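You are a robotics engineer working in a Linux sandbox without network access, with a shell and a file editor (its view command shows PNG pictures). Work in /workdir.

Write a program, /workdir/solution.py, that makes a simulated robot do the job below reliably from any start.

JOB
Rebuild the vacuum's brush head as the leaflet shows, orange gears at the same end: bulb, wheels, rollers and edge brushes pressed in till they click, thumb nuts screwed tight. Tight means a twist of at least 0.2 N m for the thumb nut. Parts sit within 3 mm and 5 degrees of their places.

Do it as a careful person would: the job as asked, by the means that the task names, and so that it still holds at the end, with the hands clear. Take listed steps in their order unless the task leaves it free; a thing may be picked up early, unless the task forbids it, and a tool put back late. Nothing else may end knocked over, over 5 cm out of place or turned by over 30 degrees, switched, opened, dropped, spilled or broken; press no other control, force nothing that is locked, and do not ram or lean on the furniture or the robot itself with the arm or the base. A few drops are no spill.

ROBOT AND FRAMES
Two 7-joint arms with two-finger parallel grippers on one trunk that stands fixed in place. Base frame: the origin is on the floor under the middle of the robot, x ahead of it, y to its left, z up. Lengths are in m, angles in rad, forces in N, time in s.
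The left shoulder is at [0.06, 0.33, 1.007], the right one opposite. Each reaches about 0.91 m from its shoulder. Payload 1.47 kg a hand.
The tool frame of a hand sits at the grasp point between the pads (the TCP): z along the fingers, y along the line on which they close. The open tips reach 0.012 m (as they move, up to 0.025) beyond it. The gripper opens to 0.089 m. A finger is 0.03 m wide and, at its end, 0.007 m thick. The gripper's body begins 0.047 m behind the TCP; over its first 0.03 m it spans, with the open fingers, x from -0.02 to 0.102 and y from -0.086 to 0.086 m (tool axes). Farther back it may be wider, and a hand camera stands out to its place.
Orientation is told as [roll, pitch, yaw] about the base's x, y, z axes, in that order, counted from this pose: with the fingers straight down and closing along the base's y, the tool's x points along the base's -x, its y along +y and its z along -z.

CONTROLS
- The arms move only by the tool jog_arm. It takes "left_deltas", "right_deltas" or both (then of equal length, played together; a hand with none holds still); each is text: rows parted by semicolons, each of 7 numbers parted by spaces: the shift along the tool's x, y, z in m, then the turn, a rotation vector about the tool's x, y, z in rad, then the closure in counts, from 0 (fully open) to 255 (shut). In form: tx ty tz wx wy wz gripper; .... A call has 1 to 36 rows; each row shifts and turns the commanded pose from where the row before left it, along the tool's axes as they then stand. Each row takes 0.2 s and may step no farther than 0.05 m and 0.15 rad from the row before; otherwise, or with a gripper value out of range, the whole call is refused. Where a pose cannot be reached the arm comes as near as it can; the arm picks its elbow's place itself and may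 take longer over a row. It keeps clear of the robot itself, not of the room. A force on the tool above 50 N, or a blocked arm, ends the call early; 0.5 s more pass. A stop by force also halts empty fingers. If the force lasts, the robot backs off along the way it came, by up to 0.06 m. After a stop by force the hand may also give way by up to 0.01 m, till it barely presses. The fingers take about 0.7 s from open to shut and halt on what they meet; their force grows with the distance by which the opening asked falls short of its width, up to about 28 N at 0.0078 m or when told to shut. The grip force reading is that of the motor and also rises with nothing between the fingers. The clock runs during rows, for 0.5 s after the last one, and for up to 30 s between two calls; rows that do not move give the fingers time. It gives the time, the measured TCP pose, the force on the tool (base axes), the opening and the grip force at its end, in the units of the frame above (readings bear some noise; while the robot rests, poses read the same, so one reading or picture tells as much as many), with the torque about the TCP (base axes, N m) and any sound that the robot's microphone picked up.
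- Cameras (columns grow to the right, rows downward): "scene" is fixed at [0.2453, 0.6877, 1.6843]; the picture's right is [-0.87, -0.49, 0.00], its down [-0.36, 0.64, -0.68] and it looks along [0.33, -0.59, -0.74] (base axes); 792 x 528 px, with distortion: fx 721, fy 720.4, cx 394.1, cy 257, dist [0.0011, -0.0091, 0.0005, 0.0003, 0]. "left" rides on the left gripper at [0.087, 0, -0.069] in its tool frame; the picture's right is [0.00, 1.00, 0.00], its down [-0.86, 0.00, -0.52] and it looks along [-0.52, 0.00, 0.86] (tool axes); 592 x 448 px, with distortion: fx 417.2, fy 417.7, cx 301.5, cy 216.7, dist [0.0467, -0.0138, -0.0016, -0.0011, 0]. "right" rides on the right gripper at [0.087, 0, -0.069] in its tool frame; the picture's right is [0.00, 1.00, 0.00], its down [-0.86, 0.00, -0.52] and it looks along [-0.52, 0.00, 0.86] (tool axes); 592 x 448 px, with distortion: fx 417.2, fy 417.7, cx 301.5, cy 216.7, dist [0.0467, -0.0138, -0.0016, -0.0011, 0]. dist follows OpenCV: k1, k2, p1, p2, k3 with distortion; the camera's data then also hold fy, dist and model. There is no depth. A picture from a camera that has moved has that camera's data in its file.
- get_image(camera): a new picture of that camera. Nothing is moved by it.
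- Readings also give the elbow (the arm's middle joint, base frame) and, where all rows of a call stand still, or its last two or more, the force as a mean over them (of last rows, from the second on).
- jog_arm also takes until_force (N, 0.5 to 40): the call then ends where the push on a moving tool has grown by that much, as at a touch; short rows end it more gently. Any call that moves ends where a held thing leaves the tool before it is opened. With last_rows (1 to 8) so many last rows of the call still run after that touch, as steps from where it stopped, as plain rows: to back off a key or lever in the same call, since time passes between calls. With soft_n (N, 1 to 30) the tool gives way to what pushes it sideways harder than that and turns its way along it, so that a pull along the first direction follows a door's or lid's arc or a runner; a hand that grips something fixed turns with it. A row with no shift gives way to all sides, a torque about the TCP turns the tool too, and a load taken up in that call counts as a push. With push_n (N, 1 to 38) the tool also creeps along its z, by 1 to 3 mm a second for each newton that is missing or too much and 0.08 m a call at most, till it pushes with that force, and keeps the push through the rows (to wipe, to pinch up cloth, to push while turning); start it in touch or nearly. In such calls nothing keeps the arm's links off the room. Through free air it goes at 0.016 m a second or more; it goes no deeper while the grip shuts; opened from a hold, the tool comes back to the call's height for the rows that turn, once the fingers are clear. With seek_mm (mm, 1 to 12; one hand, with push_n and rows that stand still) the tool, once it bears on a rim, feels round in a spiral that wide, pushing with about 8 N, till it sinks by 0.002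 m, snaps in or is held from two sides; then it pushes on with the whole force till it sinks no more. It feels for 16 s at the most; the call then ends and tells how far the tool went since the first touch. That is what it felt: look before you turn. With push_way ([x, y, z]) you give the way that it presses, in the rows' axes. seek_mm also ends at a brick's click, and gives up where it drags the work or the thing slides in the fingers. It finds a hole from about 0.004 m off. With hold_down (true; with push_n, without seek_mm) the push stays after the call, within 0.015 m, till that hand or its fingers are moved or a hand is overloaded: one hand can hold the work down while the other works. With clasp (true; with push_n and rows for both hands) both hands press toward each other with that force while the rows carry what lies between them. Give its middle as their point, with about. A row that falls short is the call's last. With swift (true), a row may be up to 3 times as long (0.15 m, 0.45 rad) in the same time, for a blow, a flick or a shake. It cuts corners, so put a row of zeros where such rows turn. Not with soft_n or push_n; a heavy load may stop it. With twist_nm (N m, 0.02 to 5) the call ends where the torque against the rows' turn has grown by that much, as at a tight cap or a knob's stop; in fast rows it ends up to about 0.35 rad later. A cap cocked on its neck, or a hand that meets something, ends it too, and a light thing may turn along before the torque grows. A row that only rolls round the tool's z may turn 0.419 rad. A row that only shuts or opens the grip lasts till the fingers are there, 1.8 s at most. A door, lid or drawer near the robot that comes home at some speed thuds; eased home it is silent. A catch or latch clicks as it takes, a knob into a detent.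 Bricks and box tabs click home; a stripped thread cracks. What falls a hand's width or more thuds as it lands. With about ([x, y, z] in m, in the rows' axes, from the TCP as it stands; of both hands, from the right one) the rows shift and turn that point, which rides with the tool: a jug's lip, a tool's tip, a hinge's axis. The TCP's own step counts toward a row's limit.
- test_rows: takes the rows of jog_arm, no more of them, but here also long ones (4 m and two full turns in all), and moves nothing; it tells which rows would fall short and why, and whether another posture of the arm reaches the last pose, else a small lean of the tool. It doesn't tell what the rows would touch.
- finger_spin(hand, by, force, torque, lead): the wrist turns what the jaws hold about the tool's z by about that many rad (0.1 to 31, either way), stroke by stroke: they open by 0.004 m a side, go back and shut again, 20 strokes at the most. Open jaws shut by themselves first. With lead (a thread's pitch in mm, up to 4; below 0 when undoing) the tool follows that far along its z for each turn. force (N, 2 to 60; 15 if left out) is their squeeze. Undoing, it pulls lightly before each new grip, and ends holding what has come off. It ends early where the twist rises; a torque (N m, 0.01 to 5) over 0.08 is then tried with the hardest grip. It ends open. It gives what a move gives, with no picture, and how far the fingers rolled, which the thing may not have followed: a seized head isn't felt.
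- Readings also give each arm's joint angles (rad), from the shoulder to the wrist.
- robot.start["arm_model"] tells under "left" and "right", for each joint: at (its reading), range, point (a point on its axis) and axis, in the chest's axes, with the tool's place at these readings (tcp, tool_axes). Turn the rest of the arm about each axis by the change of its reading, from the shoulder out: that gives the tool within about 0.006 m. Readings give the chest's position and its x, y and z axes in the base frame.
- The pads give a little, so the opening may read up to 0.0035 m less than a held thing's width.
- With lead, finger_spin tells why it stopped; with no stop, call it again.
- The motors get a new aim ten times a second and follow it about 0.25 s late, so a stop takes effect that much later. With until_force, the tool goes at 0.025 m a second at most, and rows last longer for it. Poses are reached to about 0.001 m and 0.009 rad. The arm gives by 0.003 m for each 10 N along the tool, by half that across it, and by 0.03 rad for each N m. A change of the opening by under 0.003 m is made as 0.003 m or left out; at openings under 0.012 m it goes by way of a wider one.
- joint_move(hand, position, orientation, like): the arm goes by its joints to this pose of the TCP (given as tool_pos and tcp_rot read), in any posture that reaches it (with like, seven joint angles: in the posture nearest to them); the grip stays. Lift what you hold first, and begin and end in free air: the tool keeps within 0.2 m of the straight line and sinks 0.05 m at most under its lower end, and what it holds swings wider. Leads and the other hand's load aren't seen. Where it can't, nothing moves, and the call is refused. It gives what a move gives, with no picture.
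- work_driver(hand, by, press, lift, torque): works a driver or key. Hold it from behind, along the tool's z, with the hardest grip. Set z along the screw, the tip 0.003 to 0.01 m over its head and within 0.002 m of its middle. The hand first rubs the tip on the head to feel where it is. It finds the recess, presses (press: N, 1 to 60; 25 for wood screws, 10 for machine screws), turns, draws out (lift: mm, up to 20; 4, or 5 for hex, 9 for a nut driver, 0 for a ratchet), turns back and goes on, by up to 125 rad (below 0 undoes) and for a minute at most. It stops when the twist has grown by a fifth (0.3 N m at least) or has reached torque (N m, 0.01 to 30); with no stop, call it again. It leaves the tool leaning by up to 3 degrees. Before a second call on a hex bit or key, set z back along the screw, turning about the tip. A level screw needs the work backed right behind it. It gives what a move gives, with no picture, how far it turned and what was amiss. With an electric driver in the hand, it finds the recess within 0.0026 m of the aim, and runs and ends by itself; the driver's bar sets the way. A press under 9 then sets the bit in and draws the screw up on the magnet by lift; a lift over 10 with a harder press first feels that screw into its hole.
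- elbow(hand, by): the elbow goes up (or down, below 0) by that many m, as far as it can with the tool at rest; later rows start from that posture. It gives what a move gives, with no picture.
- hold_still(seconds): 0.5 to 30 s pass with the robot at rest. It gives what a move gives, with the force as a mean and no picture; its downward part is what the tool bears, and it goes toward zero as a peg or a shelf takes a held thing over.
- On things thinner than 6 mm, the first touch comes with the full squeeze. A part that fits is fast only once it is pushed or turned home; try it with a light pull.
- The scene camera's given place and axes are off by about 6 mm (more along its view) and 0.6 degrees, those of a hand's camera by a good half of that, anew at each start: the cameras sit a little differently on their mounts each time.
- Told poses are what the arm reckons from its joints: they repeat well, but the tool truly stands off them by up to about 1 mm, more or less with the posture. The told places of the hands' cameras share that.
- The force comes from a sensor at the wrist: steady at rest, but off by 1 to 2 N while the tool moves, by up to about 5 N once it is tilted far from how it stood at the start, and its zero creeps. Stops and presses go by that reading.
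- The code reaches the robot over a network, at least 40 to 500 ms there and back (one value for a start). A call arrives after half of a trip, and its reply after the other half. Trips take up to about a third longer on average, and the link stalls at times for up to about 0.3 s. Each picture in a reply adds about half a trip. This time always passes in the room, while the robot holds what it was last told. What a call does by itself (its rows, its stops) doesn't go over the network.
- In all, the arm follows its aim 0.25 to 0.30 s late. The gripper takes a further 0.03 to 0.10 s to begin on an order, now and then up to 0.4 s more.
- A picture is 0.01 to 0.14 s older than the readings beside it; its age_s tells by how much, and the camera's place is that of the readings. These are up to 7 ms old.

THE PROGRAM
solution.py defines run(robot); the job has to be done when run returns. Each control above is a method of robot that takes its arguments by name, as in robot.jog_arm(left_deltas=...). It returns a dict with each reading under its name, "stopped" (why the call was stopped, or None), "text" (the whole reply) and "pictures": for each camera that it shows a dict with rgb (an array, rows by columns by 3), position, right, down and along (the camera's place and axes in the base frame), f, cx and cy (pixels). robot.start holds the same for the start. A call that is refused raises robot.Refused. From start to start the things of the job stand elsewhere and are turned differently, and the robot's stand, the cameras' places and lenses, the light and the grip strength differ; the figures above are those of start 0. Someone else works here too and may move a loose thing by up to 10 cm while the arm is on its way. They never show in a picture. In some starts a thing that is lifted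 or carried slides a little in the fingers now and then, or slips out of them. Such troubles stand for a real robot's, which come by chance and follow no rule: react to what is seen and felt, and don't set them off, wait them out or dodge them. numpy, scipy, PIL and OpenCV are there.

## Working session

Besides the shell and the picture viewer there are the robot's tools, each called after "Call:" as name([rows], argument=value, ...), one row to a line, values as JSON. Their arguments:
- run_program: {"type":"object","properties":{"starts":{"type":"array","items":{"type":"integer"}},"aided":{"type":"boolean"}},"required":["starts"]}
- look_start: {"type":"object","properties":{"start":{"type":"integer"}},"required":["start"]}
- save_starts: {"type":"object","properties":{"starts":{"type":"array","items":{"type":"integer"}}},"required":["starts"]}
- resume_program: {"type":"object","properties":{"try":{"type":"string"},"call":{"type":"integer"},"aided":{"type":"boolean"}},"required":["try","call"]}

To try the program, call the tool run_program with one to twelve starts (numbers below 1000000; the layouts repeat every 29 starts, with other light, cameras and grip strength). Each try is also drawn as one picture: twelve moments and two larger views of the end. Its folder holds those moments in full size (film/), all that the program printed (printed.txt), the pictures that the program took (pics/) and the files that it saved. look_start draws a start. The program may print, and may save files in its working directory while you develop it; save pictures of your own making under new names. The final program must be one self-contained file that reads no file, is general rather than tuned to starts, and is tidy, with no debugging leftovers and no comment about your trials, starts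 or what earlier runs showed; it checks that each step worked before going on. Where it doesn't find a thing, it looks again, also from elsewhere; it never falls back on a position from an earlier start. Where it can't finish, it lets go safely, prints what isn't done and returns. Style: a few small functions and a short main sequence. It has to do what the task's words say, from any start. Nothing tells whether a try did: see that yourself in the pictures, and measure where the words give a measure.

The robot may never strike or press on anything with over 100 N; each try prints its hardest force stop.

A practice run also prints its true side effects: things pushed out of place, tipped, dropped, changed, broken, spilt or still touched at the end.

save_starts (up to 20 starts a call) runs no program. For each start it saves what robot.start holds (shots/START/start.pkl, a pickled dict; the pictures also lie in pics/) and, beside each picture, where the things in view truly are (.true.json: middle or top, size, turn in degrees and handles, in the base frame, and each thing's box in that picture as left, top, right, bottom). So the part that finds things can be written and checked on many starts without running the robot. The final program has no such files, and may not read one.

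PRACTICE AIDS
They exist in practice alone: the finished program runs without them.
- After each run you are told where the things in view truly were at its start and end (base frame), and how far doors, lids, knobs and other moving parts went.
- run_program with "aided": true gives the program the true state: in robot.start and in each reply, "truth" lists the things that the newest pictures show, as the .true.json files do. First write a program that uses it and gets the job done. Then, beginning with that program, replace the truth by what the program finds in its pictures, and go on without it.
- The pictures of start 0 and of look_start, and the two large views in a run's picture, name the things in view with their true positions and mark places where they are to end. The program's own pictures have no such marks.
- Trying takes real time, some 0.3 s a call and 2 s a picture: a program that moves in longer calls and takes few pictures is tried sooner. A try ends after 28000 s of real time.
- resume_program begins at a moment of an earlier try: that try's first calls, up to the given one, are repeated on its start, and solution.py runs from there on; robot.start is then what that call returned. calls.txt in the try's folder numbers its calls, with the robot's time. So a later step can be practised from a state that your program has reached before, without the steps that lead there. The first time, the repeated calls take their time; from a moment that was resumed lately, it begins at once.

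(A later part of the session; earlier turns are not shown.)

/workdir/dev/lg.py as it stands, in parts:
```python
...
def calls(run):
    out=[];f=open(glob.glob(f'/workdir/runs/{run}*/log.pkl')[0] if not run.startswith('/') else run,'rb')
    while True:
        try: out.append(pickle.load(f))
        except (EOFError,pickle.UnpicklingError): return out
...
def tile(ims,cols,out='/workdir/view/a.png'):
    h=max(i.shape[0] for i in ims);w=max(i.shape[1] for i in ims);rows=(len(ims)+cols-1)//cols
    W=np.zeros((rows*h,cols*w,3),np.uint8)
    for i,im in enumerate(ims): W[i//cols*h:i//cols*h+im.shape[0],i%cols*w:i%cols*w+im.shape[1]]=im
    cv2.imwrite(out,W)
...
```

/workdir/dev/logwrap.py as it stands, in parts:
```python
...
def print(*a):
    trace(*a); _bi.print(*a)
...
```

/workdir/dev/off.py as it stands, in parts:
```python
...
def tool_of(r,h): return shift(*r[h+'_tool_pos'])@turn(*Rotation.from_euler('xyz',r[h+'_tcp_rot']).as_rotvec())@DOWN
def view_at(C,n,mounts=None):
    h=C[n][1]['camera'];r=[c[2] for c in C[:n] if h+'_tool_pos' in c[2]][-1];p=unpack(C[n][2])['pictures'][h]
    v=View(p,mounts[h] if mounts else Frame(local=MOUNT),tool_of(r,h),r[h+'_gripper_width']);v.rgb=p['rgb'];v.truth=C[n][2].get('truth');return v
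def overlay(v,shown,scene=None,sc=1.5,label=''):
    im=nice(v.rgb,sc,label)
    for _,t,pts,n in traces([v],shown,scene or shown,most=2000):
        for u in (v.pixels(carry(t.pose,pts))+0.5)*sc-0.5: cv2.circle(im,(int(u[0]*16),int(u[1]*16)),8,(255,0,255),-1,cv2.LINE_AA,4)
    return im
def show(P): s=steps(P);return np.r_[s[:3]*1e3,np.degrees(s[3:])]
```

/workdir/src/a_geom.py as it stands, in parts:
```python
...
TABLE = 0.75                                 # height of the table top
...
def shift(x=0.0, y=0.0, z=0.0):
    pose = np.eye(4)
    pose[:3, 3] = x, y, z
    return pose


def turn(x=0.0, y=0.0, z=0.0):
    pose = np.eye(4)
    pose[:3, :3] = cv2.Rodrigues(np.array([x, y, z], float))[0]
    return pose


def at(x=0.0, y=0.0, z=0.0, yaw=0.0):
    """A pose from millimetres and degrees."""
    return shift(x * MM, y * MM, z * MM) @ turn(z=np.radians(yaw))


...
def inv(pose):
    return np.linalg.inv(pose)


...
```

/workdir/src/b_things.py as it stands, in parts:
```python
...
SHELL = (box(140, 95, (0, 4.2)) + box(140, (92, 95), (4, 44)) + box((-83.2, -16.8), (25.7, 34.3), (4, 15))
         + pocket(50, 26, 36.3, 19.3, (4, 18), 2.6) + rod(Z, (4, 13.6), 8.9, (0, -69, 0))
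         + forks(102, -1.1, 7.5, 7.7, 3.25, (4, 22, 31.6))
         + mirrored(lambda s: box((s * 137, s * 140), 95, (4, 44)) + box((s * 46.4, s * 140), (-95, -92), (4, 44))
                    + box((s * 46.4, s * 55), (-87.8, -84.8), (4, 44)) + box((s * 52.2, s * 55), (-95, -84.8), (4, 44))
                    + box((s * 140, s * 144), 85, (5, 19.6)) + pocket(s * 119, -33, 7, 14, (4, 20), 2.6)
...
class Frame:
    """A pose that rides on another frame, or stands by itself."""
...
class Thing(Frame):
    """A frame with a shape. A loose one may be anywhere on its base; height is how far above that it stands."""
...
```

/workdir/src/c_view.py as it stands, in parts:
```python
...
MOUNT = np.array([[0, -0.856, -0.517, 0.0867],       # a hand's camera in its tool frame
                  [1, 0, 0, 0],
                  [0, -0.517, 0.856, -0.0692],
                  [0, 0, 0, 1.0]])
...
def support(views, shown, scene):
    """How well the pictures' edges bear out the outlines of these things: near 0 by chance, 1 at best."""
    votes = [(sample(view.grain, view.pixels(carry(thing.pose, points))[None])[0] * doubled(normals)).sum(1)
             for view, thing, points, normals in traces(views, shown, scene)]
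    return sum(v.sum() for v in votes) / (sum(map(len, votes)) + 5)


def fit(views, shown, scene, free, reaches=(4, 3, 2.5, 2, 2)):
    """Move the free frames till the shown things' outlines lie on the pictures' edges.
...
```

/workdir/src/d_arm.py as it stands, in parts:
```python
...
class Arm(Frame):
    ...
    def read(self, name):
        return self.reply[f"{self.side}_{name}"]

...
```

```bash
cd /workdir && cat src/e_bench.py src/f_drag.py dev/ex5.py dev/logwrap.py dev/build.sh
```

```text
# ---------------------------------------------------------------- finding things

SEEN = 0.47                              # the support from which a thing counts as seen
STANDING = (3, 3, 1, 0.15, 0.15, 2)      # how far a fit may move a thing that stands on something flat


def levelled(local, height):
    return shift(*local[:2, 3], height) @ turn(z=yaw_of(local))


def viewpoint(target, distance, yaw, lean=(0, 0)):
    """The hand pose from which the camera has the target in the free part of its picture."""
    pose = hand_pose([0, 0, 0], yaw, lean)
    return shift(*target - carry(pose @ MOUNT, unit(np.array([0, -0.1, 1])) * distance)) @ pose


class Bench:
    """The arms, and what is known of the things on the table."""

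    def __init__(self, robot):
        self.arms = Arm(robot, "left"), Arm(robot, "right")
        self.table = Frame(local=shift(z=TABLE))
        self.shell = Thing("shell", SHELL, self.table)
        self.trays = Thing("drive tray", DRIVE_TRAY, self.table), Thing("sole tray", SOLE_TRAY, self.table)
        self.parts = parts_in_order(self.shell, *self.trays)
        self.known, self.edge = [], None

    def fixtures(self, thing):
        """A thing with the parts that are held fast on it."""
        fast = [part for part in self.parts if not part.loose and thing in (part.base, part.base.base) and part is not thing]
        return [thing] + [each for part in fast for each in self.fixtures(part)]

    def others(self, thing):
        return [other for other in self.known if not other.rides_on(thing)]

    def take_turn(self, arm):
        """Get the other arm out of the way of this one."""
        for other in self.arms:
            if other is not arm:
                other.park()

    def match(self, views, thing, starts, span, sweep):
        """Put a thing where it best fits the pictures, from these local poses; tell the support."""
        shown, others = self.fixtures(thing), self.others(thing)
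        scene = others + shown + [part for part in self.known if part.rides_on(thing) and part not in shown]
        cell, results = np.clip(min(span, thing.shape.radius) / 25, 0.0015, 0.006), [(0, thing.local)]
        for start in starts:
            thing.local = start
            for thing.local in search(views, thing, shown, span, sweep, cell, count=1 if span < 0.03 else 6):
                if cell > 0.003:
                    thing.local = search(views, thing, shown, 1.4 * cell, 0.06, 0.002)[0]
                fit(views, shown, scene, {thing: STANDING})
                if all(other.shape.distance(carry(inv(other.pose), [thing.pose[:3, 3]])) > 0.004
                       for other in others if isinstance(other, Part) and thing in self.parts):
                    results.append((support(views, shown, scene), thing.local))
        score, thing.local = max(results, key=lambda result: result[0])
        return score

    def rests(self, thing, point):
        """The local poses in which a thing may lie over a point of the base frame."""
        x, y, _ = carry(inv(thing.ground), point)
        floor = 0 if thing.base is self.table else 0.0123 if thing.name == "sole plate" else 0.004
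        turns = [turn()] + [turn(y=np.pi / 2)] * (thing.name == "edge brush")
        return [shift(x, y, floor - carry(rest, thing.shape.skin)[:, 2].min()) @ rest for rest in turns]

    def spot(self, view, thing, point, span):
        """Search one picture round a point for a thing, in any turn; tell the support."""
        sweep = 0 if thing.name == "thumb nut" else np.pi
        return self.match([view], thing, self.rests(thing, point), span, sweep)

    def overview(self, arm, y):
        self.take_turn(arm)
        arm.travel(hand_pose([0.62, y, TABLE + 0.43], np.pi, (0, -0.58)), opening=0.089)
        return arm.look()

    def find(self, thing, views=()):
        """Search the whole table for a thing: in the given overviews, then in new ones."""
        last = thing.pose[1, 3]
        stands = sorted([(arm, arm.sign * y) for arm in self.arms for y in (0.05, 0.25, 0.45)], key=lambda stand: abs(stand[1] - last))
        for view in itertools.chain(views, (self.overview(*stand) for stand in stands)):
            if self.spot(view, thing, [0.68, view.camera[1, 3], TABLE], 0.25) > SEEN + 0.04:
                self.known = [other for other in self.known if other not in self.fixtures(thing)] + self.fixtures(thing)
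                return
        raise Trouble(f"the {thing.name} is nowhere to be seen")

    def follow(self, view, thing):
        """Correct a standing thing's pose from a picture that should show it; tell whether it did."""
        before = thing.local
        if (self.match([view], thing, [levelled(before, 0)], 0.012, 0.06) > SEEN
                or self.match([view], thing, [levelled(before, 0)], 0.13, np.pi) > SEEN + 0.06):
            return True
        thing.local = before
        return False

    def front_edge(self, view):
        """Where the table ends towards the robot: the strongest change of colour in front of the trays."""
        x, y, _ = view.camera[:3, 3]
        xs = np.arange(x - 0.25, min(tray.pose[0, 3] for tray in self.trays) - 0.16, 0.002)
        strips = [view.pixels([(x, y + aside, TABLE) for aside in np.linspace(-0.15, 0.15, 31)]) for x in xs]
        colours = np.median(sample(view.tones, np.array(strips)), axis=1)[:, 1:]
        return xs[3:-3][np.linalg.norm(colours[6:] - colours[:-6], axis=1).argmax()]

    def survey(self):
        for arm in self.arms:
            arm.settle(arm.home)
        left, right = [[self.overview(arm, arm.sign * y) for y in (0.33, 0.05)] for arm in self.arms]
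        self.find(self.shell, [left[1], right[1]])
        self.find(self.trays[0], left + right)
        self.find(self.trays[1], right + left)
        for part in self.parts:
            if part.loose:
                self.find(part, right)
        self.edge = np.mean([self.front_edge(view) for view in (left[1], right[1])])

    def calibrate(self, arm):
        """Learn how the camera sits on the hand, from looks at the shell with the hand turned and leant."""
        self.take_turn(arm)
        views, middle = [], carry(self.shell.pose, [0, 0, 0.02])
        for swing, lean in (-1.7, 0), (-0.85, 0.4), (0, 0), (0.85, 0.4), (1.7, 0):
            bearing = arm.bearing(self.shell.pose)
            poses = [viewpoint(middle - back * np.array([np.cos(bearing), np.sin(bearing), 0]), 0.25, bearing + np.pi + swing,
                               lean * np.array([np.sin(bearing), -np.cos(bearing)])) for back in (0, 0.03, 0.06, 0.09)]
            arm.travel(next(pose for pose in poses if arm.reaches(pose)), opening=0.089)
            views.append(arm.look())
        for _ in range(2):
            places = [self.shell.pose[:3, 3] for view in views if self.match([view], self.shell, [levelled(self.shell.local, 0)], 0.018, 0.06)]
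            errors = np.vstack([np.c_[np.eye(3), view.tool[:3, :3]] for view in views] + [np.eye(6)[2]])
            place, offset = np.linalg.lstsq(errors, np.r_[np.concatenate(places), TABLE], rcond=None)[0].reshape(2, 3)
            arm.mount.local = shift(*-offset) @ arm.mount.local
            self.shell.local = levelled(shift(*place) @ turn(z=yaw_of(self.shell.local)), 0)
            fit(views, [self.shell], self.known, {self.shell: (5, 5, 1, 0.1, 0.1, 3), arm.mount: (5, 5, 5, 1, 1, 1)}, (5, 4, 3, 2.5, 2, 2, 2))
        return min(support([view], [self.shell], self.known) for view in views) > SEEN

    def clearance(self, pose, opening, things):
        """How near a hand in that pose comes to the table or to these things."""
        shape = hand_shape(round(opening / MM))
        return min(gap(shape, pose, things), carry(pose, shape.skin)[:, 2].min() - TABLE)


# ---------------------------------------------------------------- sliding the shell and the trays within reach

FACING = -np.pi / 2          # the yaw at which the shell and the trays are worked on


def handles(bench, thing):
    """Grasps on a thing's walls, in its own frame."""
    x, y = np.array([0.1385, 0.0935] if thing is bench.shell else thing.shape.skin.max(0)[:2] - 0.0015)
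    tips = 0.03 if thing is bench.shell else 0.0055
    spots = [(s * x, along * y, 90) for s in (-1, 1) for along in (-0.72, -0.3, 0.2, 0.6)]
    spots += [(along * x, s * y, 0) for s in (-1, 1) for along in (-0.7, -0.35, 0, 0.35, 0.7)]
    grasps = [shift(x, y, tips + tip_reach(0)) @ at(yaw=yaw + flip) @ DOWN for x, y, yaw in spots for flip in (0, 180)]
    return [grasp for grasp in grasps if thing.shape.distance(carry(grasp, [[0, 0, tip_reach(0) - 0.001]])) < 0]


def route(start, *goals):
    """Poses on the table in short steps from start through the goals."""
    poses = [start]
    for goal in goals:
        last = poses[-1]
        way, angle = (goal - last)[:3, 3], wrap(yaw_of(goal) - yaw_of(last))
        count = int(max(np.linalg.norm(way) / 0.03, abs(angle) / 0.25)) + 1
        poses += [nudge(last, np.r_[way, 0, 0, angle] * k / count) for k in range(1, count + 1)]
    return poses


def best_pull(bench, thing, poses):
    """The arm and handle that take a thing farthest along these poses, and how many of them."""
    free = [arm for arm in bench.arms if not any(part.base is arm for part in bench.parts)]
    pulls = []
    for handle in handles(bench, thing):
        if bench.clearance(thing.pose @ handle, 0.018, [other for other in bench.known if other is not thing]) > 0.003:
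            for arm in free:
                count = len(list(itertools.takewhile(lambda pose: arm.reaches(pose @ handle), poses)))
                if count > 1 and arm.reaches(raised(poses[0] @ handle, 0.11), raised(poses[count - 1] @ handle, 0.11)):
                    lever = abs(np.cross(poses[0][:3, :3] @ handle[:3, 3], unit((poses[count - 1] - poses[0])[:3, 3]))[2])
                    effort = lever + np.linalg.norm((poses[0] @ handle)[:3, 3] - arm.shoulder) + 0.02 * abs(arm.posture(poses[0] @ handle)[6])
                    pulls.append((count - effort, arm, handle, count))
    if not pulls:
        raise Trouble(f"no hand can get hold of the {thing.name}")
    return max(pulls, key=lambda pull: pull[0])[1:]


def slide(bench, thing, goal, via=None):
    """Slide the shell or a tray over the table to a pose, holding it by a wall, in as many pulls as it takes."""
    for _ in range(7):
        distance, angle = apart(thing.pose, goal)
        if distance < 0.012 and angle < 0.09:
            return
        start = levelled(thing.pose, TABLE)
        poses = route(start, *([via(start)] if via else []), goal)
        arm, handle, count = best_pull(bench, thing, poses)
        bench.take_turn(arm)
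        arm.travel(raised(start @ handle, 0.11), opening=0.06)
        if not bench.follow(arm.look(), thing):
            bench.find(thing)
        elif apart(thing.pose, start)[0] < 0.025:
            grasp = levelled(thing.pose, TABLE) @ handle
            arm.move(raised(grasp, 0.06), raised(grasp, 0.035), opening=0.018)
            if arm.move(grasp, until_force=5):
                arm.move(opening=0)
                arm.move(*[pose @ handle for pose in poses[1:count]], pace=0.016)
                thing.put(arm.pose @ inv(handle), bench.table)
                arm.move(opening=0.018)
            arm.travel(raised(arm.aim, 0.11))
            arm.move(opening=0.06)
            if not bench.follow(arm.look(), thing):
                bench.find(thing)
    raise Trouble(f"the {thing.name} would not slide into place")


def arrange(bench, y):
    """Bring the trays within reach, and the shell to the table's front between them."""
    drive, sole = bench.trays
    slide(bench, drive, hand_pose([0.63, max(drive.pose[1, 3], 0.365), TABLE], FACING) @ DOWN)
    slide(bench, sole, hand_pose([min(sole.pose[0, 3], 0.67), min(sole.pose[1, 3], -0.385), TABLE], FACING) @ DOWN)
    goal = shift(bench.edge + 0.095, y, TABLE) @ turn(z=FACING)

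    def room_to_turn(start):
        if apart(start, goal)[1] < 0.5:
            return start
        return shift(min(start[0, 3], bench.edge + 0.14), np.clip(start[1, 3], -0.04, 0.04), TABLE) @ turn(z=yaw_of(start))

    slide(bench, bench.shell, goal, room_to_turn)


def _wrap(cls, name, fmt):
    f = getattr(cls, name)
    def g(*a, **k):
        r = f(*a, **k); trace('    ' + name, fmt(r, *a, **k)); return r
    setattr(cls, name, g)
def _show(P):
    s = steps(P); return np.round(np.r_[s[:3] * 1e3, np.degrees(s[3:])], 1).tolist()
_wrap(Bench, 'match', lambda r, s, v, t, st, sp, sw: '%s span %.3f -> %.2f %s' % (t.name, sp, r, _show(t.local)))
_wrap(Bench, 'calibrate', lambda r, s, a: (r, np.round(steps(inv(MOUNT) @ a.mount.local) * 1e3, 1).tolist(), _show(s.shell.local)))
def run(robot):
    b = Bench(robot); b.survey(); print('edge', b.edge)
    arrange(b, 0.04)
    for a in b.arms[::-1]: print(b.calibrate(a))


# ---- development only: log every call
import pickle as _pk, time as _tm, builtins as _bi
_tf = []
def trace(*a):
    if not _tf: _tf.append(open('trace.txt', 'w'))
    _bi.print(*a, file=_tf[0], flush=True)
def print(*a):
    trace(*a); _bi.print(*a)
class _Log:
    def __init__(s, r):
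        s._r = r; s.start = r.start; s.Refused = r.Refused; s._n = 0; s._f = open('log.pkl', 'wb'); s._t = _tm.time()
        _pk.dump(('start', {}, s._pack(r.start)), s._f)
    def _pack(s, r):
        r = dict(r); P = {}
        for k, p in (r.get('pictures') or {}).items():
            P[k] = {**p, 'rgb': cv2.imencode('.png', p['rgb'])[1]}
        r['pictures'] = P
        return r
    def __getattr__(s, name):
        def call(**k):
            r = getattr(s._r, name)(**k); s._n += 1
            _pk.dump((name, k, s._pack(r)), s._f); s._f.flush()
            h = k.get('hand') or k.get('camera') or ('left' if 'left_deltas' in k else 'right')
            if name == 'get_image': trace('  #%d pic %s  real %.0f' % (s._n, h, _tm.time() - s._t)); return r
            ex = [(a, b) for a, b in r.items() if not a.startswith(('left_', 'right_', 'chest', 'text', 'truth', 'stopped', 'pictures', 'arm_model')) and a != 't' and 'allow' not in a]
            g = lambda n: r.get(h + '_' + n)
            if g('tool_pos') is None: trace('  #%d %s' % (s._n, name), r.get('text')); return r
            trace('  #%d t%.0f %s %s' % (s._n, r['t'], name[:5], h[0].upper()), {a: b for a, b in k.items() if 'deltas' not in a and a not in ('hand', 'position', 'orientation', 'like')} or '',
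                  np.round(np.array(g('tool_pos')) * 1e3 - [0, 0, 750], 1).tolist(), np.round(np.degrees(g('tcp_rot')), 1).tolist(), 'F', g('wrist_force'), 'T', g('ft_torque'), 'w%.1f' % (g('gripper_width') * 1e3), 'f%.0f' % g('finger_force'),
                  'q3 %.2f' % g('joint angles')[2], (r['stopped'] or '')[:90], ex or '')
            return r
        return call
_run = run
def run(robot):
    _run(_Log(robot))
#!/bin/bash
# build.sh [extra files...]: dev build of solution.py with call logging;  build.sh final: the plain one
cd /workdir
if [ "$1" = final ]; then cat src/*.py > solution.py; else cat src/*.py "$@" dev/logwrap.py > solution.py; fi
python3 -c "import ast;ast.parse(open('/workdir/solution.py').read())" && wc -l solution.py
```

```bash
cd /workdir && ls runs | tail; cut -c1-220 runs/008_start10/trace.txt | tail -70
```

```text
007_start2
007_start3
007_start4
007_start5
007_start6
007_start7
008_start0
008_start10
008_start3
008_start5
  #29 t84 jog_a R  [510.4, -436.3, 30.1] [-0.2, 0.0, 90.3] F [1.9, 0.7, -0.1] T [0.04, 0.05, 0.02] w2.9 f25 q3 0.04  
  #30 t85 jog_a R  [509.8, -435.3, 29.8] [-0.1, 0.1, 90.1] F [0.4, 0.2, -0.2] T [-0.02, 0.06, 0.0] w18.0 f0 q3 0.04  
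  #31 t87 jog_a R  [510.1, -436.1, 140.7] [-0.2, 0.1, 90.1] F [0.3, 0.1, -0.2] T [-0.02, 0.05, -0.01] w18.0 f0 q3 0.03  
  #32 t88 jog_a R  [510.1, -436.1, 140.1] [-0.1, 0.0, 90.1] F [0.2, 0.2, -0.1] T [-0.03, 0.03, -0.01] w60.1 f0 q3 0.03  
  #33 pic right  real 233
    match sole tray span 0.012 -> 0.62 [671.9, -382.6, -0.5, 0.0, 0.0, -89.3]
  #34 t93 jog_a R  [419.1, -418.9, 229.8] [0.0, 0.2, -179.9] F [0.0, 0.6, -0.1] T [-0.08, 0.01, -0.01] w60.1 f0 q3 -0.07  
  #35 t96 jog_a L  [557.8, 57.0, 165.7] [0.0, 0.3, -99.8] F [0.0, 0.5, 0.3] T [-0.08, -0.01, -0.01] w60.1 f0 q3 0.38  
  #36 pic left  real 251
    match shell span 0.012 -> 0.72 [681.3, -22.0, -1.0, 0.0, -0.0, -9.7]
  #37 t98 jog_a L  [554.6, 55.8, 90.4] [-0.1, 0.1, -99.8] F [0.0, 0.3, 0.0] T [-0.05, 0.01, 0.0] w18.0 f0 q3 0.34  
  #38 t100 jog_a L {'until_force': 5} [554.0, 56.2, 74.0] [0.0, 0.2, -99.8] F [-0.1, 0.9, 1.3] T [-0.07, -0.01, 0.01] w18.0 f0 q3 0.36 stopped in row 1 (left hand): the force on the tool changed by as much as was asked; 
  #39 t102 jog_a L  [554.1, 56.3, 183.9] [0.0, 0.1, -99.8] F [0.2, 0.9, 0.1] T [-0.14, 0.03, 0.0] w18.0 f0 q3 0.38  
  #40 t103 jog_a L  [554.2, 56.2, 183.3] [-0.1, 0.1, -99.8] F [0.3, 0.5, -0.5] T [-0.07, 0.05, 0.0] w60.1 f0 q3 0.38  
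  #41 pic left  real 267
    match shell span 0.012 -> 0.72 [681.1, -22.6, -1.1, 0.0, -0.0, -9.8]
  #42 t106 jog_a L  [554.7, 55.8, 164.8] [-0.1, -0.2, -99.9] F [0.0, 0.9, 0.3] T [-0.17, 0.0, 0.0] w60.1 f0 q3 0.38  
  #43 pic left  real 275
    match shell span 0.012 -> 0.70 [680.9, -23.8, -0.6, -0.0, -0.0, -10.0]
  #44 t108 jog_a L  [554.5, 54.7, 89.9] [-0.1, -0.3, -99.8] F [0.0, 0.2, 0.0] T [-0.04, 0.01, 0.0] w18.4 f0 q3 0.34  
  #45 t110 jog_a L {'until_force': 5} [554.9, 55.1, 74.1] [0.1, -0.3, -99.8] F [-1.2, 0.9, 2.0] T [-0.08, -0.01, 0.01] w18.0 f0 q3 0.33 stopped in row 1 (left hand): the force on the tool changed by as much as was asked;
  #46 t111 jog_a L  [553.8, 55.4, 182.6] [0.1, -0.3, -99.7] F [-0.2, 0.4, -0.5] T [-0.06, -0.01, -0.01] w18.4 f0 q3 0.35  
  #47 t112 jog_a L  [554.6, 54.9, 183.7] [0.2, -0.3, -99.8] F [0.2, 0.6, 0.0] T [-0.1, 0.03, -0.01] w60.5 f0 q3 0.35  
  #48 pic left  real 289
    match shell span 0.012 -> 0.69 [681.0, -22.4, -0.9, -0.0, -0.0, -9.9]
  #49 t115 jog_a L  [554.3, 56.4, 165.2] [0.0, 0.1, -99.8] F [0.2, 0.4, 0.0] T [-0.06, 0.03, -0.01] w60.5 f0 q3 0.34  
  #50 pic left  real 298
    match shell span 0.012 -> 0.71 [681.2, -23.3, -0.9, 0.0, -0.0, -9.8]
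  #51 t117 jog_a L  [553.7, 55.3, 89.2] [0.1, 0.1, -99.8] F [0.4, 0.6, -0.2] T [-0.1, 0.06, 0.0] w18.0 f0 q3 0.31  
  #52 t119 jog_a L {'until_force': 5} [554.2, 56.2, 74.2] [0.1, 0.1, -99.7] F [-0.3, 0.6, 0.5] T [-0.1, 0.02, 0.0] w18.0 f0 q3 0.30 stopped in row 1 (left hand): the force on the tool changed by as much as was asked; the
  #53 t120 jog_a L  [553.9, 55.9, 183.3] [0.1, 0.1, -99.7] F [0.0, 0.5, -0.4] T [-0.08, -0.01, 0.0] w18.0 f0 q3 0.32  
  #54 t122 jog_a L  [554.1, 55.8, 183.9] [0.1, 0.1, -99.7] F [0.3, 0.3, -0.2] T [-0.04, 0.05, 0.0] w60.5 f0 q3 0.32  
  #55 pic left  real 312
    match shell span 0.012 -> 0.72 [681.3, -22.3, -1.0, 0.0, -0.0, -9.8]
  #56 t126 jog_a L  [554.5, 55.4, 165.3] [-0.3, -0.1, -99.8] F [0.0, 0.7, -0.5] T [-0.11, 0.01, -0.01] w60.5 f0 q3 0.32  
  #57 pic left  real 323
    match shell span 0.012 -> 0.69 [680.5, -22.7, -1.0, -0.0, -0.0, -9.9]
  #58 t128 jog_a L  [553.4, 54.9, 90.4] [-0.3, -0.1, -99.8] F [0.1, 0.5, -0.5] T [-0.08, 0.03, 0.0] w18.4 f0 q3 0.29  
  #59 t130 jog_a L {'until_force': 5} [553.5, 55.6, 74.0] [-0.2, -0.1, -99.8] F [0.1, 0.6, 0.9] T [-0.1, 0.0, 0.0] w18.4 f0 q3 0.28 stopped in row 1 (left hand): the force on the tool changed by as much as was asked; the
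  #60 t131 jog_a L  [552.7, 55.5, 183.2] [-0.3, -0.1, -99.7] F [0.5, 0.2, -0.5] T [-0.04, 0.1, -0.01] w18.4 f0 q3 0.29  
  #61 t133 jog_a L  [553.4, 55.3, 183.6] [-0.2, -0.1, -99.8] F [0.1, 0.6, -0.2] T [-0.09, 0.02, 0.0] w59.8 f0 q3 0.29  
  #62 pic left  real 339
    match shell span 0.012 -> 0.73 [681.3, -22.8, -1.3, 0.0, -0.0, -9.8]
  #63 t136 jog_a L  [554.3, 56.3, 164.3] [-0.2, -0.1, -99.8] F [0.4, 0.7, 0.2] T [-0.11, 0.06, 0.0] w59.8 f0 q3 0.29  
  #64 pic left  real 348
    match shell span 0.012 -> 0.68 [681.0, -22.7, -0.6, -0.0, -0.0, -9.8]
  #65 t138 jog_a L  [553.9, 56.0, 88.8] [0.0, 0.0, -100.0] F [0.1, 0.5, -0.3] T [-0.08, 0.01, 0.0] w17.6 f0 q3 0.26  
  #66 t140 jog_a L {'until_force': 5} [554.0, 55.9, 73.9] [0.1, 0.0, -100.0] F [-0.4, 0.8, 0.9] T [-0.06, 0.02, 0.0] w17.6 f0 q3 0.25 stopped in row 1 (left hand): the force on the tool changed by as much as was asked; t
  #67 t141 jog_a L  [554.2, 55.9, 182.7] [0.0, -0.1, -100.0] F [0.1, 0.5, -0.8] T [-0.07, 0.03, 0.0] w17.6 f0 q3 0.27  
  #68 t144 jog_a L  [554.6, 56.1, 182.6] [0.0, -0.1, -100.0] F [0.1, 0.4, -0.3] T [-0.07, 0.02, 0.0] w60.1 f0 q3 0.27  
  #69 pic left  real 363
    match shell span 0.012 -> 0.71 [680.8, -22.6, -0.8, -0.0, -0.0, -9.8]
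  #70 t147 jog_a L  [554.2, 56.2, 164.1] [0.0, -0.1, -100.0] F [-0.1, 0.5, -0.2] T [-0.08, -0.01, 0.0] w60.1 f0 q3 0.26  
  #71 pic left  real 372
    match shell span 0.012 -> 0.69 [681.1, -22.9, -0.9, -0.0, -0.0, -9.8]
  #72 t149 jog_a L  [554.4, 56.5, 89.0] [-0.1, -0.1, -100.0] F [0.1, 0.7, -0.4] T [-0.11, 0.02, 0.0] w17.6 f0 q3 0.24  
  #73 t151 jog_a L {'until_force': 5} [554.5, 56.3, 74.0] [-0.1, 0.0, -100.0] F [-0.1, 0.4, 0.8] T [-0.06, 0.02, 0.0] w17.6 f0 q3 0.23 stopped in row 1 (left hand): the force on the tool changed by as much as was asked; 
  #74 t152 jog_a L  [553.3, 56.7, 183.1] [-0.2, 0.0, -100.0] F [0.6, 0.3, -0.4] T [-0.04, 0.09, 0.0] w17.6 f0 q3 0.24  
  #75 t154 jog_a L  [554.0, 56.4, 183.8] [-0.1, 0.0, -100.0] F [0.1, 0.1, 0.0] T [-0.02, 0.02, 0.0] w59.8 f0 q3 0.24  
  #76 pic left  real 388
    match shell span 0.012 -> 0.73 [681.2, -22.5, -1.2, 0.0, -0.0, -9.8]
  #77 t157 jog_a L  [554.7, 56.2, 165.2] [-0.1, -0.1, -100.0] F [0.1, 0.6, 0.0] T [-0.11, 0.02, 0.0] w59.8 f0 q3 0.24  
  #78 pic left  real 397
    match shell span 0.012 -> 0.70 [681.2, -22.5, -0.9, -0.0, -0.0, -9.8]
  #79 t159 jog_a L  [553.8, 56.0, 89.8] [-0.1, 0.0, -99.5] F [-0.1, 0.3, 0.3] T [-0.06, 0.0, 0.0] w18.0 f0 q3 0.22  
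  #80 t161 jog_a L {'until_force': 5} [554.3, 56.2, 74.0] [-0.1, 0.0, -99.5] F [-0.7, 0.8, 1.0] T [-0.11, 0.01, 0.0] w18.0 f0 q3 0.21 stopped in row 1 (left hand): the force on the tool changed by as much as was asked; t
  #81 t162 jog_a L  [553.7, 56.6, 184.0] [-0.1, -0.1, -99.5] F [0.0, 0.4, -0.2] T [-0.06, 0.02, 0.0] w18.0 f0 q3 0.22  
  #82 t164 jog_a L  [553.8, 56.6, 183.7] [-0.1, -0.1, -99.5] F [0.2, 0.6, -0.1] T [-0.09, 0.03, -0.01] w60.1 f0 q3 0.22  
  #83 pic left  real 410
    match shell span 0.012 -> 0.72 [681.2, -22.6, -1.1, 0.0, -0.0, -9.8]
```

View /workdir/start0/pics/000_scene.png

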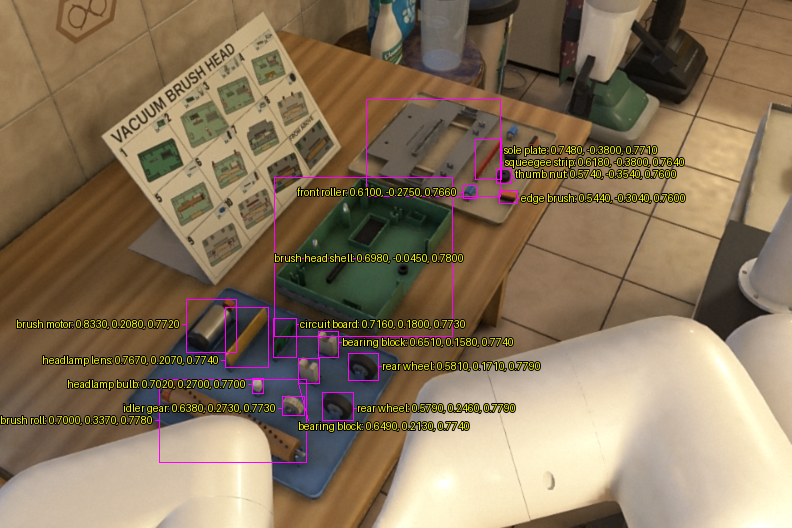

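```bash
cd /workdir && cat dev/lg.py dev/off.py dev/fake.py; nproc; free -g
```

```text
import pickle,cv2,numpy as np,glob,sys
def calls(run):
    out=[];f=open(glob.glob(f'/workdir/runs/{run}*/log.pkl')[0] if not run.startswith('/') else run,'rb')
    while True:
        try: out.append(pickle.load(f))
        except (EOFError,pickle.UnpicklingError): return out
def unpack(r):
    return {**r,'pictures':{k:{**p,'rgb':cv2.imdecode(p['rgb'],1)} for k,p in r['pictures'].items()}}
def tile(ims,cols,out='/workdir/view/a.png'):
    h=max(i.shape[0] for i in ims);w=max(i.shape[1] for i in ims);rows=(len(ims)+cols-1)//cols
    W=np.zeros((rows*h,cols*w,3),np.uint8)
    for i,im in enumerate(ims): W[i//cols*h:i//cols*h+im.shape[0],i%cols*w:i%cols*w+im.shape[1]]=im
    cv2.imwrite(out,W)
def nice(rgb,sc=1,label=''):
    im=rgb.astype(np.float32);im=(255*(im/np.percentile(im,99.5)).clip(0,1)**0.75).astype(np.uint8)[...,::-1]
    im=cv2.resize(im,None,fx=sc,fy=sc,interpolation=cv2.INTER_CUBIC if sc>1 else cv2.INTER_AREA)
    cv2.putText(im,label,(4,14),0,0.5,(0,255,255),1);return im
if __name__=='__main__':  # lg.py cols scale run:n,n,n ...
    ims=[]
    for a in sys.argv[3:]:
        run,ns=a.split(':');C=calls(run+'/' if 'start' in run else run) if False else calls('/workdir/runs/'+run+'/log.pkl')
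        for n in ns.split(','):
            for k,p in unpack(C[int(n)][2])['pictures'].items(): ims.append(nice(p['rgb'],float(sys.argv[2])*592/p['rgb'].shape[1],f'{run} #{n} {k}'))
    tile(ims,int(sys.argv[1]))
# offline helpers: exec this
import sys,glob,time,json
sys.path.insert(0,'/workdir/dev')
from lg import *
for _f in sorted(glob.glob('/workdir/src/*.py')): exec(compile(open(_f).read(),_f,'exec'))
np.set_printoptions(precision=2,suppress=True,linewidth=200)
def tool_of(r,h): return shift(*r[h+'_tool_pos'])@turn(*Rotation.from_euler('xyz',r[h+'_tcp_rot']).as_rotvec())@DOWN
def view_at(C,n,mounts=None):
    h=C[n][1]['camera'];r=[c[2] for c in C[:n] if h+'_tool_pos' in c[2]][-1];p=unpack(C[n][2])['pictures'][h]
    v=View(p,mounts[h] if mounts else Frame(local=MOUNT),tool_of(r,h),r[h+'_gripper_width']);v.rgb=p['rgb'];v.truth=C[n][2].get('truth');return v
def overlay(v,shown,scene=None,sc=1.5,label=''):
    im=nice(v.rgb,sc,label)
    for _,t,pts,n in traces([v],shown,scene or shown,most=2000):
        for u in (v.pixels(carry(t.pose,pts))+0.5)*sc-0.5: cv2.circle(im,(int(u[0]*16),int(u[1]*16)),8,(255,0,255),-1,cv2.LINE_AA,4)
    return im
def show(P): s=steps(P);return np.r_[s[:3]*1e3,np.degrees(s[3:])]
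# replay a log offline against the current solution.py, as far as the calls agree:  fake.py run
import sys,os;sys.path.insert(0,'/workdir/dev')
from lg import *
C=calls('/workdir/runs/'+sys.argv[1]+'/log.pkl');os.makedirs('/tmp/replay',exist_ok=True);os.chdir('/tmp/replay')
class End(BaseException): pass
class R:
    start=unpack(C[0][2]);n=0
    class Refused(Exception): pass
    def __getattr__(s,name):
        def call(**k):
            R.n+=1
            if R.n>=len(C) or C[R.n][0]!=name or (len(sys.argv)>2 and R.n>int(sys.argv[2])): print('diverged at',R.n,name,str(k)[:200]);raise End
            return unpack(C[R.n][2])
        return call
exec(compile(open('/workdir/solution.py').read(),'/workdir/solution.py','exec'))
try: run(R())
except End: pass
2
               total        used        free      shared  buff/cache   available
Mem:               3           0           3           0           0           3
Swap:              0           0           0
```

```bash
cd /workdir && grep -n "pic\|match\|calib" runs/008_start3/trace.txt | tail -42 | cut -c1-200; grep -n "pic" runs/008_start5/trace.txt | head -5; python3 dev/lg.py 2 1 008_start5:6,11
```

```text
32:  #22 pic left  real 175
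33:    match drive tray span 0.012 -> 0.67 [629.3, 431.9, -1.3, 0.1, 0.0, -90.3]
36:  #25 pic right  real 192
37:    match sole tray span 0.012 -> 0.54 [740.6, -235.8, 0.0, -0.0, -0.0, -89.8]
45:  #33 pic right  real 238
46:    match sole tray span 0.012 -> 0.59 [669.0, -388.0, 0.4, -0.0, 0.0, -89.6]
49:  #36 pic left  real 253
50:    match shell span 0.012 -> 0.81 [737.2, 118.1, -0.1, -0.0, -0.0, -5.7]
58:  #44 pic left  real 294
59:    match shell span 0.012 -> 0.80 [628.4, 39.4, -1.0, -0.0, -0.0, -89.8]
62:  #47 pic right  real 309
64:  #49 pic right  real 317
66:  #51 pic right  real 325
68:  #53 pic right  real 332
70:  #55 pic right  real 339
71:    match shell span 0.018 -> 0.40 [623.7, 26.7, -0.2, 0.0, -0.0, -89.2]
72:    match shell span 0.018 -> 0.33 [627.0, 30.8, 0.1, 0.0, -0.0, -90.0]
73:    match shell span 0.018 -> 0.39 [630.3, 33.7, -0.3, 0.0, -0.0, -90.0]
74:    match shell span 0.018 -> 0.51 [633.5, 36.2, -0.6, 0.0, 0.0, -89.9]
75:    match shell span 0.018 -> 0.40 [629.0, 40.7, 0.0, 0.0, -0.0, -89.8]
76:    match shell span 0.018 -> 0.45 [626.4, 35.7, -0.4, 0.0, -0.0, -89.6]
77:    match shell span 0.018 -> 0.39 [626.4, 34.5, -0.3, -0.0, -0.0, -89.0]
78:    match shell span 0.018 -> 0.45 [624.7, 35.4, -0.5, 0.0, 0.0, -89.5]
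79:    match shell span 0.018 -> 0.45 [627.9, 35.4, -0.2, -0.0, -0.0, -90.2]
80:    match shell span 0.018 -> 0.52 [626.3, 35.1, -0.8, -0.0, 0.0, -89.4]
81:    calibrate (np.False_, [-3.2, 0.7, -0.4, -8.8, -5.3, -3.9], [626.2, 35.4, -0.5, -0.0, 0.0, -89.4])
86:  #59 pic left  real 367
88:  #61 pic left  real 375
90:  #63 pic left  real 381
92:  #65 pic left  real 388
94:  #67 pic left  real 394
95:    match shell span 0.018 -> 0.70 [630.7, 38.8, -1.3, -0.0, -0.0, -89.9]
96:    match shell span 0.018 -> 0.61 [628.1, 39.3, -0.6, -0.0, 0.0, -90.1]
97:    match shell span 0.018 -> 0.72 [624.3, 37.6, -1.0, -0.0, -0.1, -89.8]
98:    match shell span 0.018 -> 0.64 [624.3, 33.8, -1.3, 0.0, 0.0, -89.8]
99:    match shell span 0.018 -> 0.70 [626.5, 30.8, -0.8, 0.0, -0.0, -89.8]
100:    match shell span 0.018 -> 0.72 [627.8, 35.3, 0.1, 0.0, 0.0, -90.0]
101:    match shell span 0.018 -> 0.73 [628.3, 35.2, 0.3, 0.0, 0.0, -89.9]
102:    match shell span 0.018 -> 0.72 [628.1, 35.2, 0.7, -0.0, 0.0, -89.8]
103:    match shell span 0.018 -> 0.71 [628.0, 35.3, 0.2, -0.0, -0.0, -89.8]
104:    match shell span 0.018 -> 0.69 [628.2, 35.0, 0.8, -0.0, 0.0, -89.8]
105:    calibrate (np.True_, [0.5, -3.7, -4.1, -3.6, -0.5, -1.7], [628.1, 35.2, 0.6, -0.0, 0.0, -89.8])
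4:  #4 pic left  real 19
6:  #6 pic left  real 24
9:  #9 pic right  real 36
11:  #11 pic right  real 42
23:  #14 pic left  real 141
```

```bash
cd /workdir && python3 dev/lg.py 3 1 008_start5:6,11 008_start3:47,51,53,61
```

```text
(no output)
```

View /workdir/view/a.png

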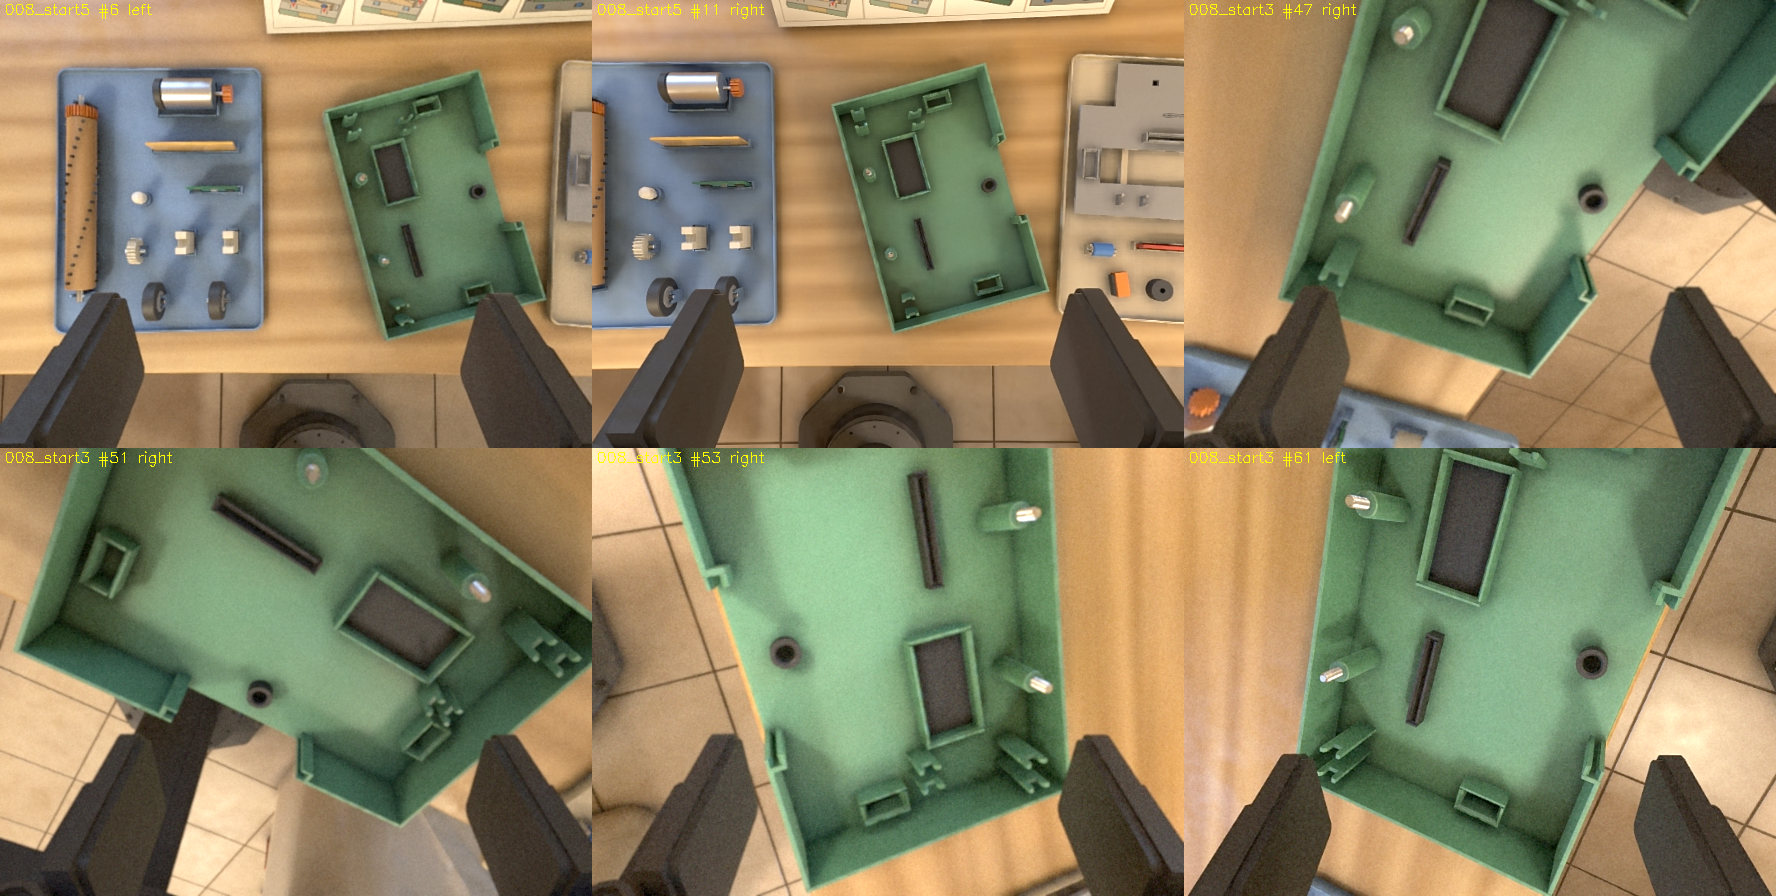

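```bash
cd /workdir && cat > /tmp/t1.py <<'E'
exec(open('/workdir/dev/off.py').read())
C=calls('/workdir/runs/008_start3/log.pkl')
for h in 'left','right': p=C[0][2]['pictures'][h]; print({k:v for k,v in p.items() if k!='rgb'})
m={'right':Frame(local=MOUNT),'left':Frame(local=MOUNT)}
V=[view_at(C,n,m) for n in (47,49,51,53,55)]
table=Frame(local=shift(z=TABLE)); sh=Thing('shell',SHELL,table,at(628.1,35.2,0,-89.8))
m['right'].local=MOUNT@shift(-.0032,.0007,-.0004)@turn(-.0088,-.0053,-.0039)
print([round(support([v],[sh],[sh]),2) for v in V])
for i in range(4):
    fit(V,[sh],[sh],{sh:(5,5,1,.1,.1,3),m['right']:(5,5,5,1,1,1)},(8,6,5,4,3,2.5,2,2,2))
    print([round(support([v],[sh],[sh]),2) for v in V],show(sh.local),show(inv(MOUNT)@m['right'].local))
tile([overlay(V[i],[sh]) for i in (1,2)],2)
for n in (46,48,50,52,54): print(C[n][2]['right_tool_pos'],C[n][2]['right_tcp_rot'],C[n+1][2]['pictures']['right'].get('age_s'), C[n+1][2]['pictures']['right']['position'], (tool_of(C[n][2],'right')@MOUNT)[:3,3]*1e3)
E
python3 /tmp/t1.py
```

```text
{'position': array([0.23, 0.64, 1.13]), 'right': array([0., 1., 0.]), 'down': array([ 0.86, -0.  ,  0.52]), 'along': array([ 0.52, -0.  , -0.86]), 'f': 417.2, 'cx': 301.5, 'cy': 216.7, 'fy': 417.7, 'dist': array([ 0.05, -0.01, -0.  , -0.  ,  0.  ]), 'model': 'radial', 'age_s': 0.033}
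{'position': array([ 0.3 , -0.08,  1.15]), 'right': array([ 0.,  1., -0.]), 'down': array([0.86, 0.  , 0.52]), 'along': array([ 0.52, -0.  , -0.86]), 'f': 417.2, 'cx': 301.5, 'cy': 216.7, 'fy': 417.7, 'dist': array([ 0.05, -0.01, -0.  , -0.  ,  0.  ]), 'model': 'radial', 'age_s': 0.014}
[np.float64(0.47), np.float64(0.42), np.float64(0.41), np.float64(0.49), np.float64(0.44)]
[np.float64(0.52), np.float64(0.48), np.float64(0.4), np.float64(0.54), np.float64(0.53)] [628.53  34.44  -0.52   0.01   0.03 -89.4 ] [-4.24  1.27 -1.1  -0.36  0.03 -0.49]
[np.float64(0.54), np.float64(0.5), np.float64(0.41), np.float64(0.52), np.float64(0.56)] [628.68  34.13  -0.59   0.01   0.02 -89.16] [-2.82  1.43 -1.64 -0.28 -0.24 -0.68]
[np.float64(0.54), np.float64(0.5), np.float64(0.4), np.float64(0.52), np.float64(0.56)] [628.68  34.08  -0.58   0.02   0.01 -89.15] [-2.11  1.62 -1.73 -0.24 -0.38 -0.68]
[np.float64(0.53), np.float64(0.5), np.float64(0.41), np.float64(0.52), np.float64(0.57)] [628.66  34.07  -0.62   0.03  -0.   -89.21] [-1.82  1.94 -1.78 -0.18 -0.45 -0.62]
[0.6387, 0.0207, 0.9277] [0.003, -0.003, 2.017] 0.024 [ 0.68 -0.06  1.  ] [676.39 -57.61 996.64]
[0.5973, 0.0008, 0.919] [-0.309, 0.262, 2.826] 0.021 [ 0.65 -0.04  1.  ] [ 654.14  -39.9  1005.13]
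[0.6461, 0.0511, 0.9257] [-0.002, 0.005, -2.567] 0.022 [0.72 0.1  0.99] [718.66  97.92 995.33]
[0.5796, 0.0264, 0.9184] [0.309, 0.262, -1.679] 0.019 [0.57 0.09 1.  ] [ 565.88   94.95 1004.53]
[0.6165, 0.0555, 0.9264] [0.002, 0.0, -0.864] 0.04 [0.56 0.12 0.99] [560.09 121.34 995.6 ]
```

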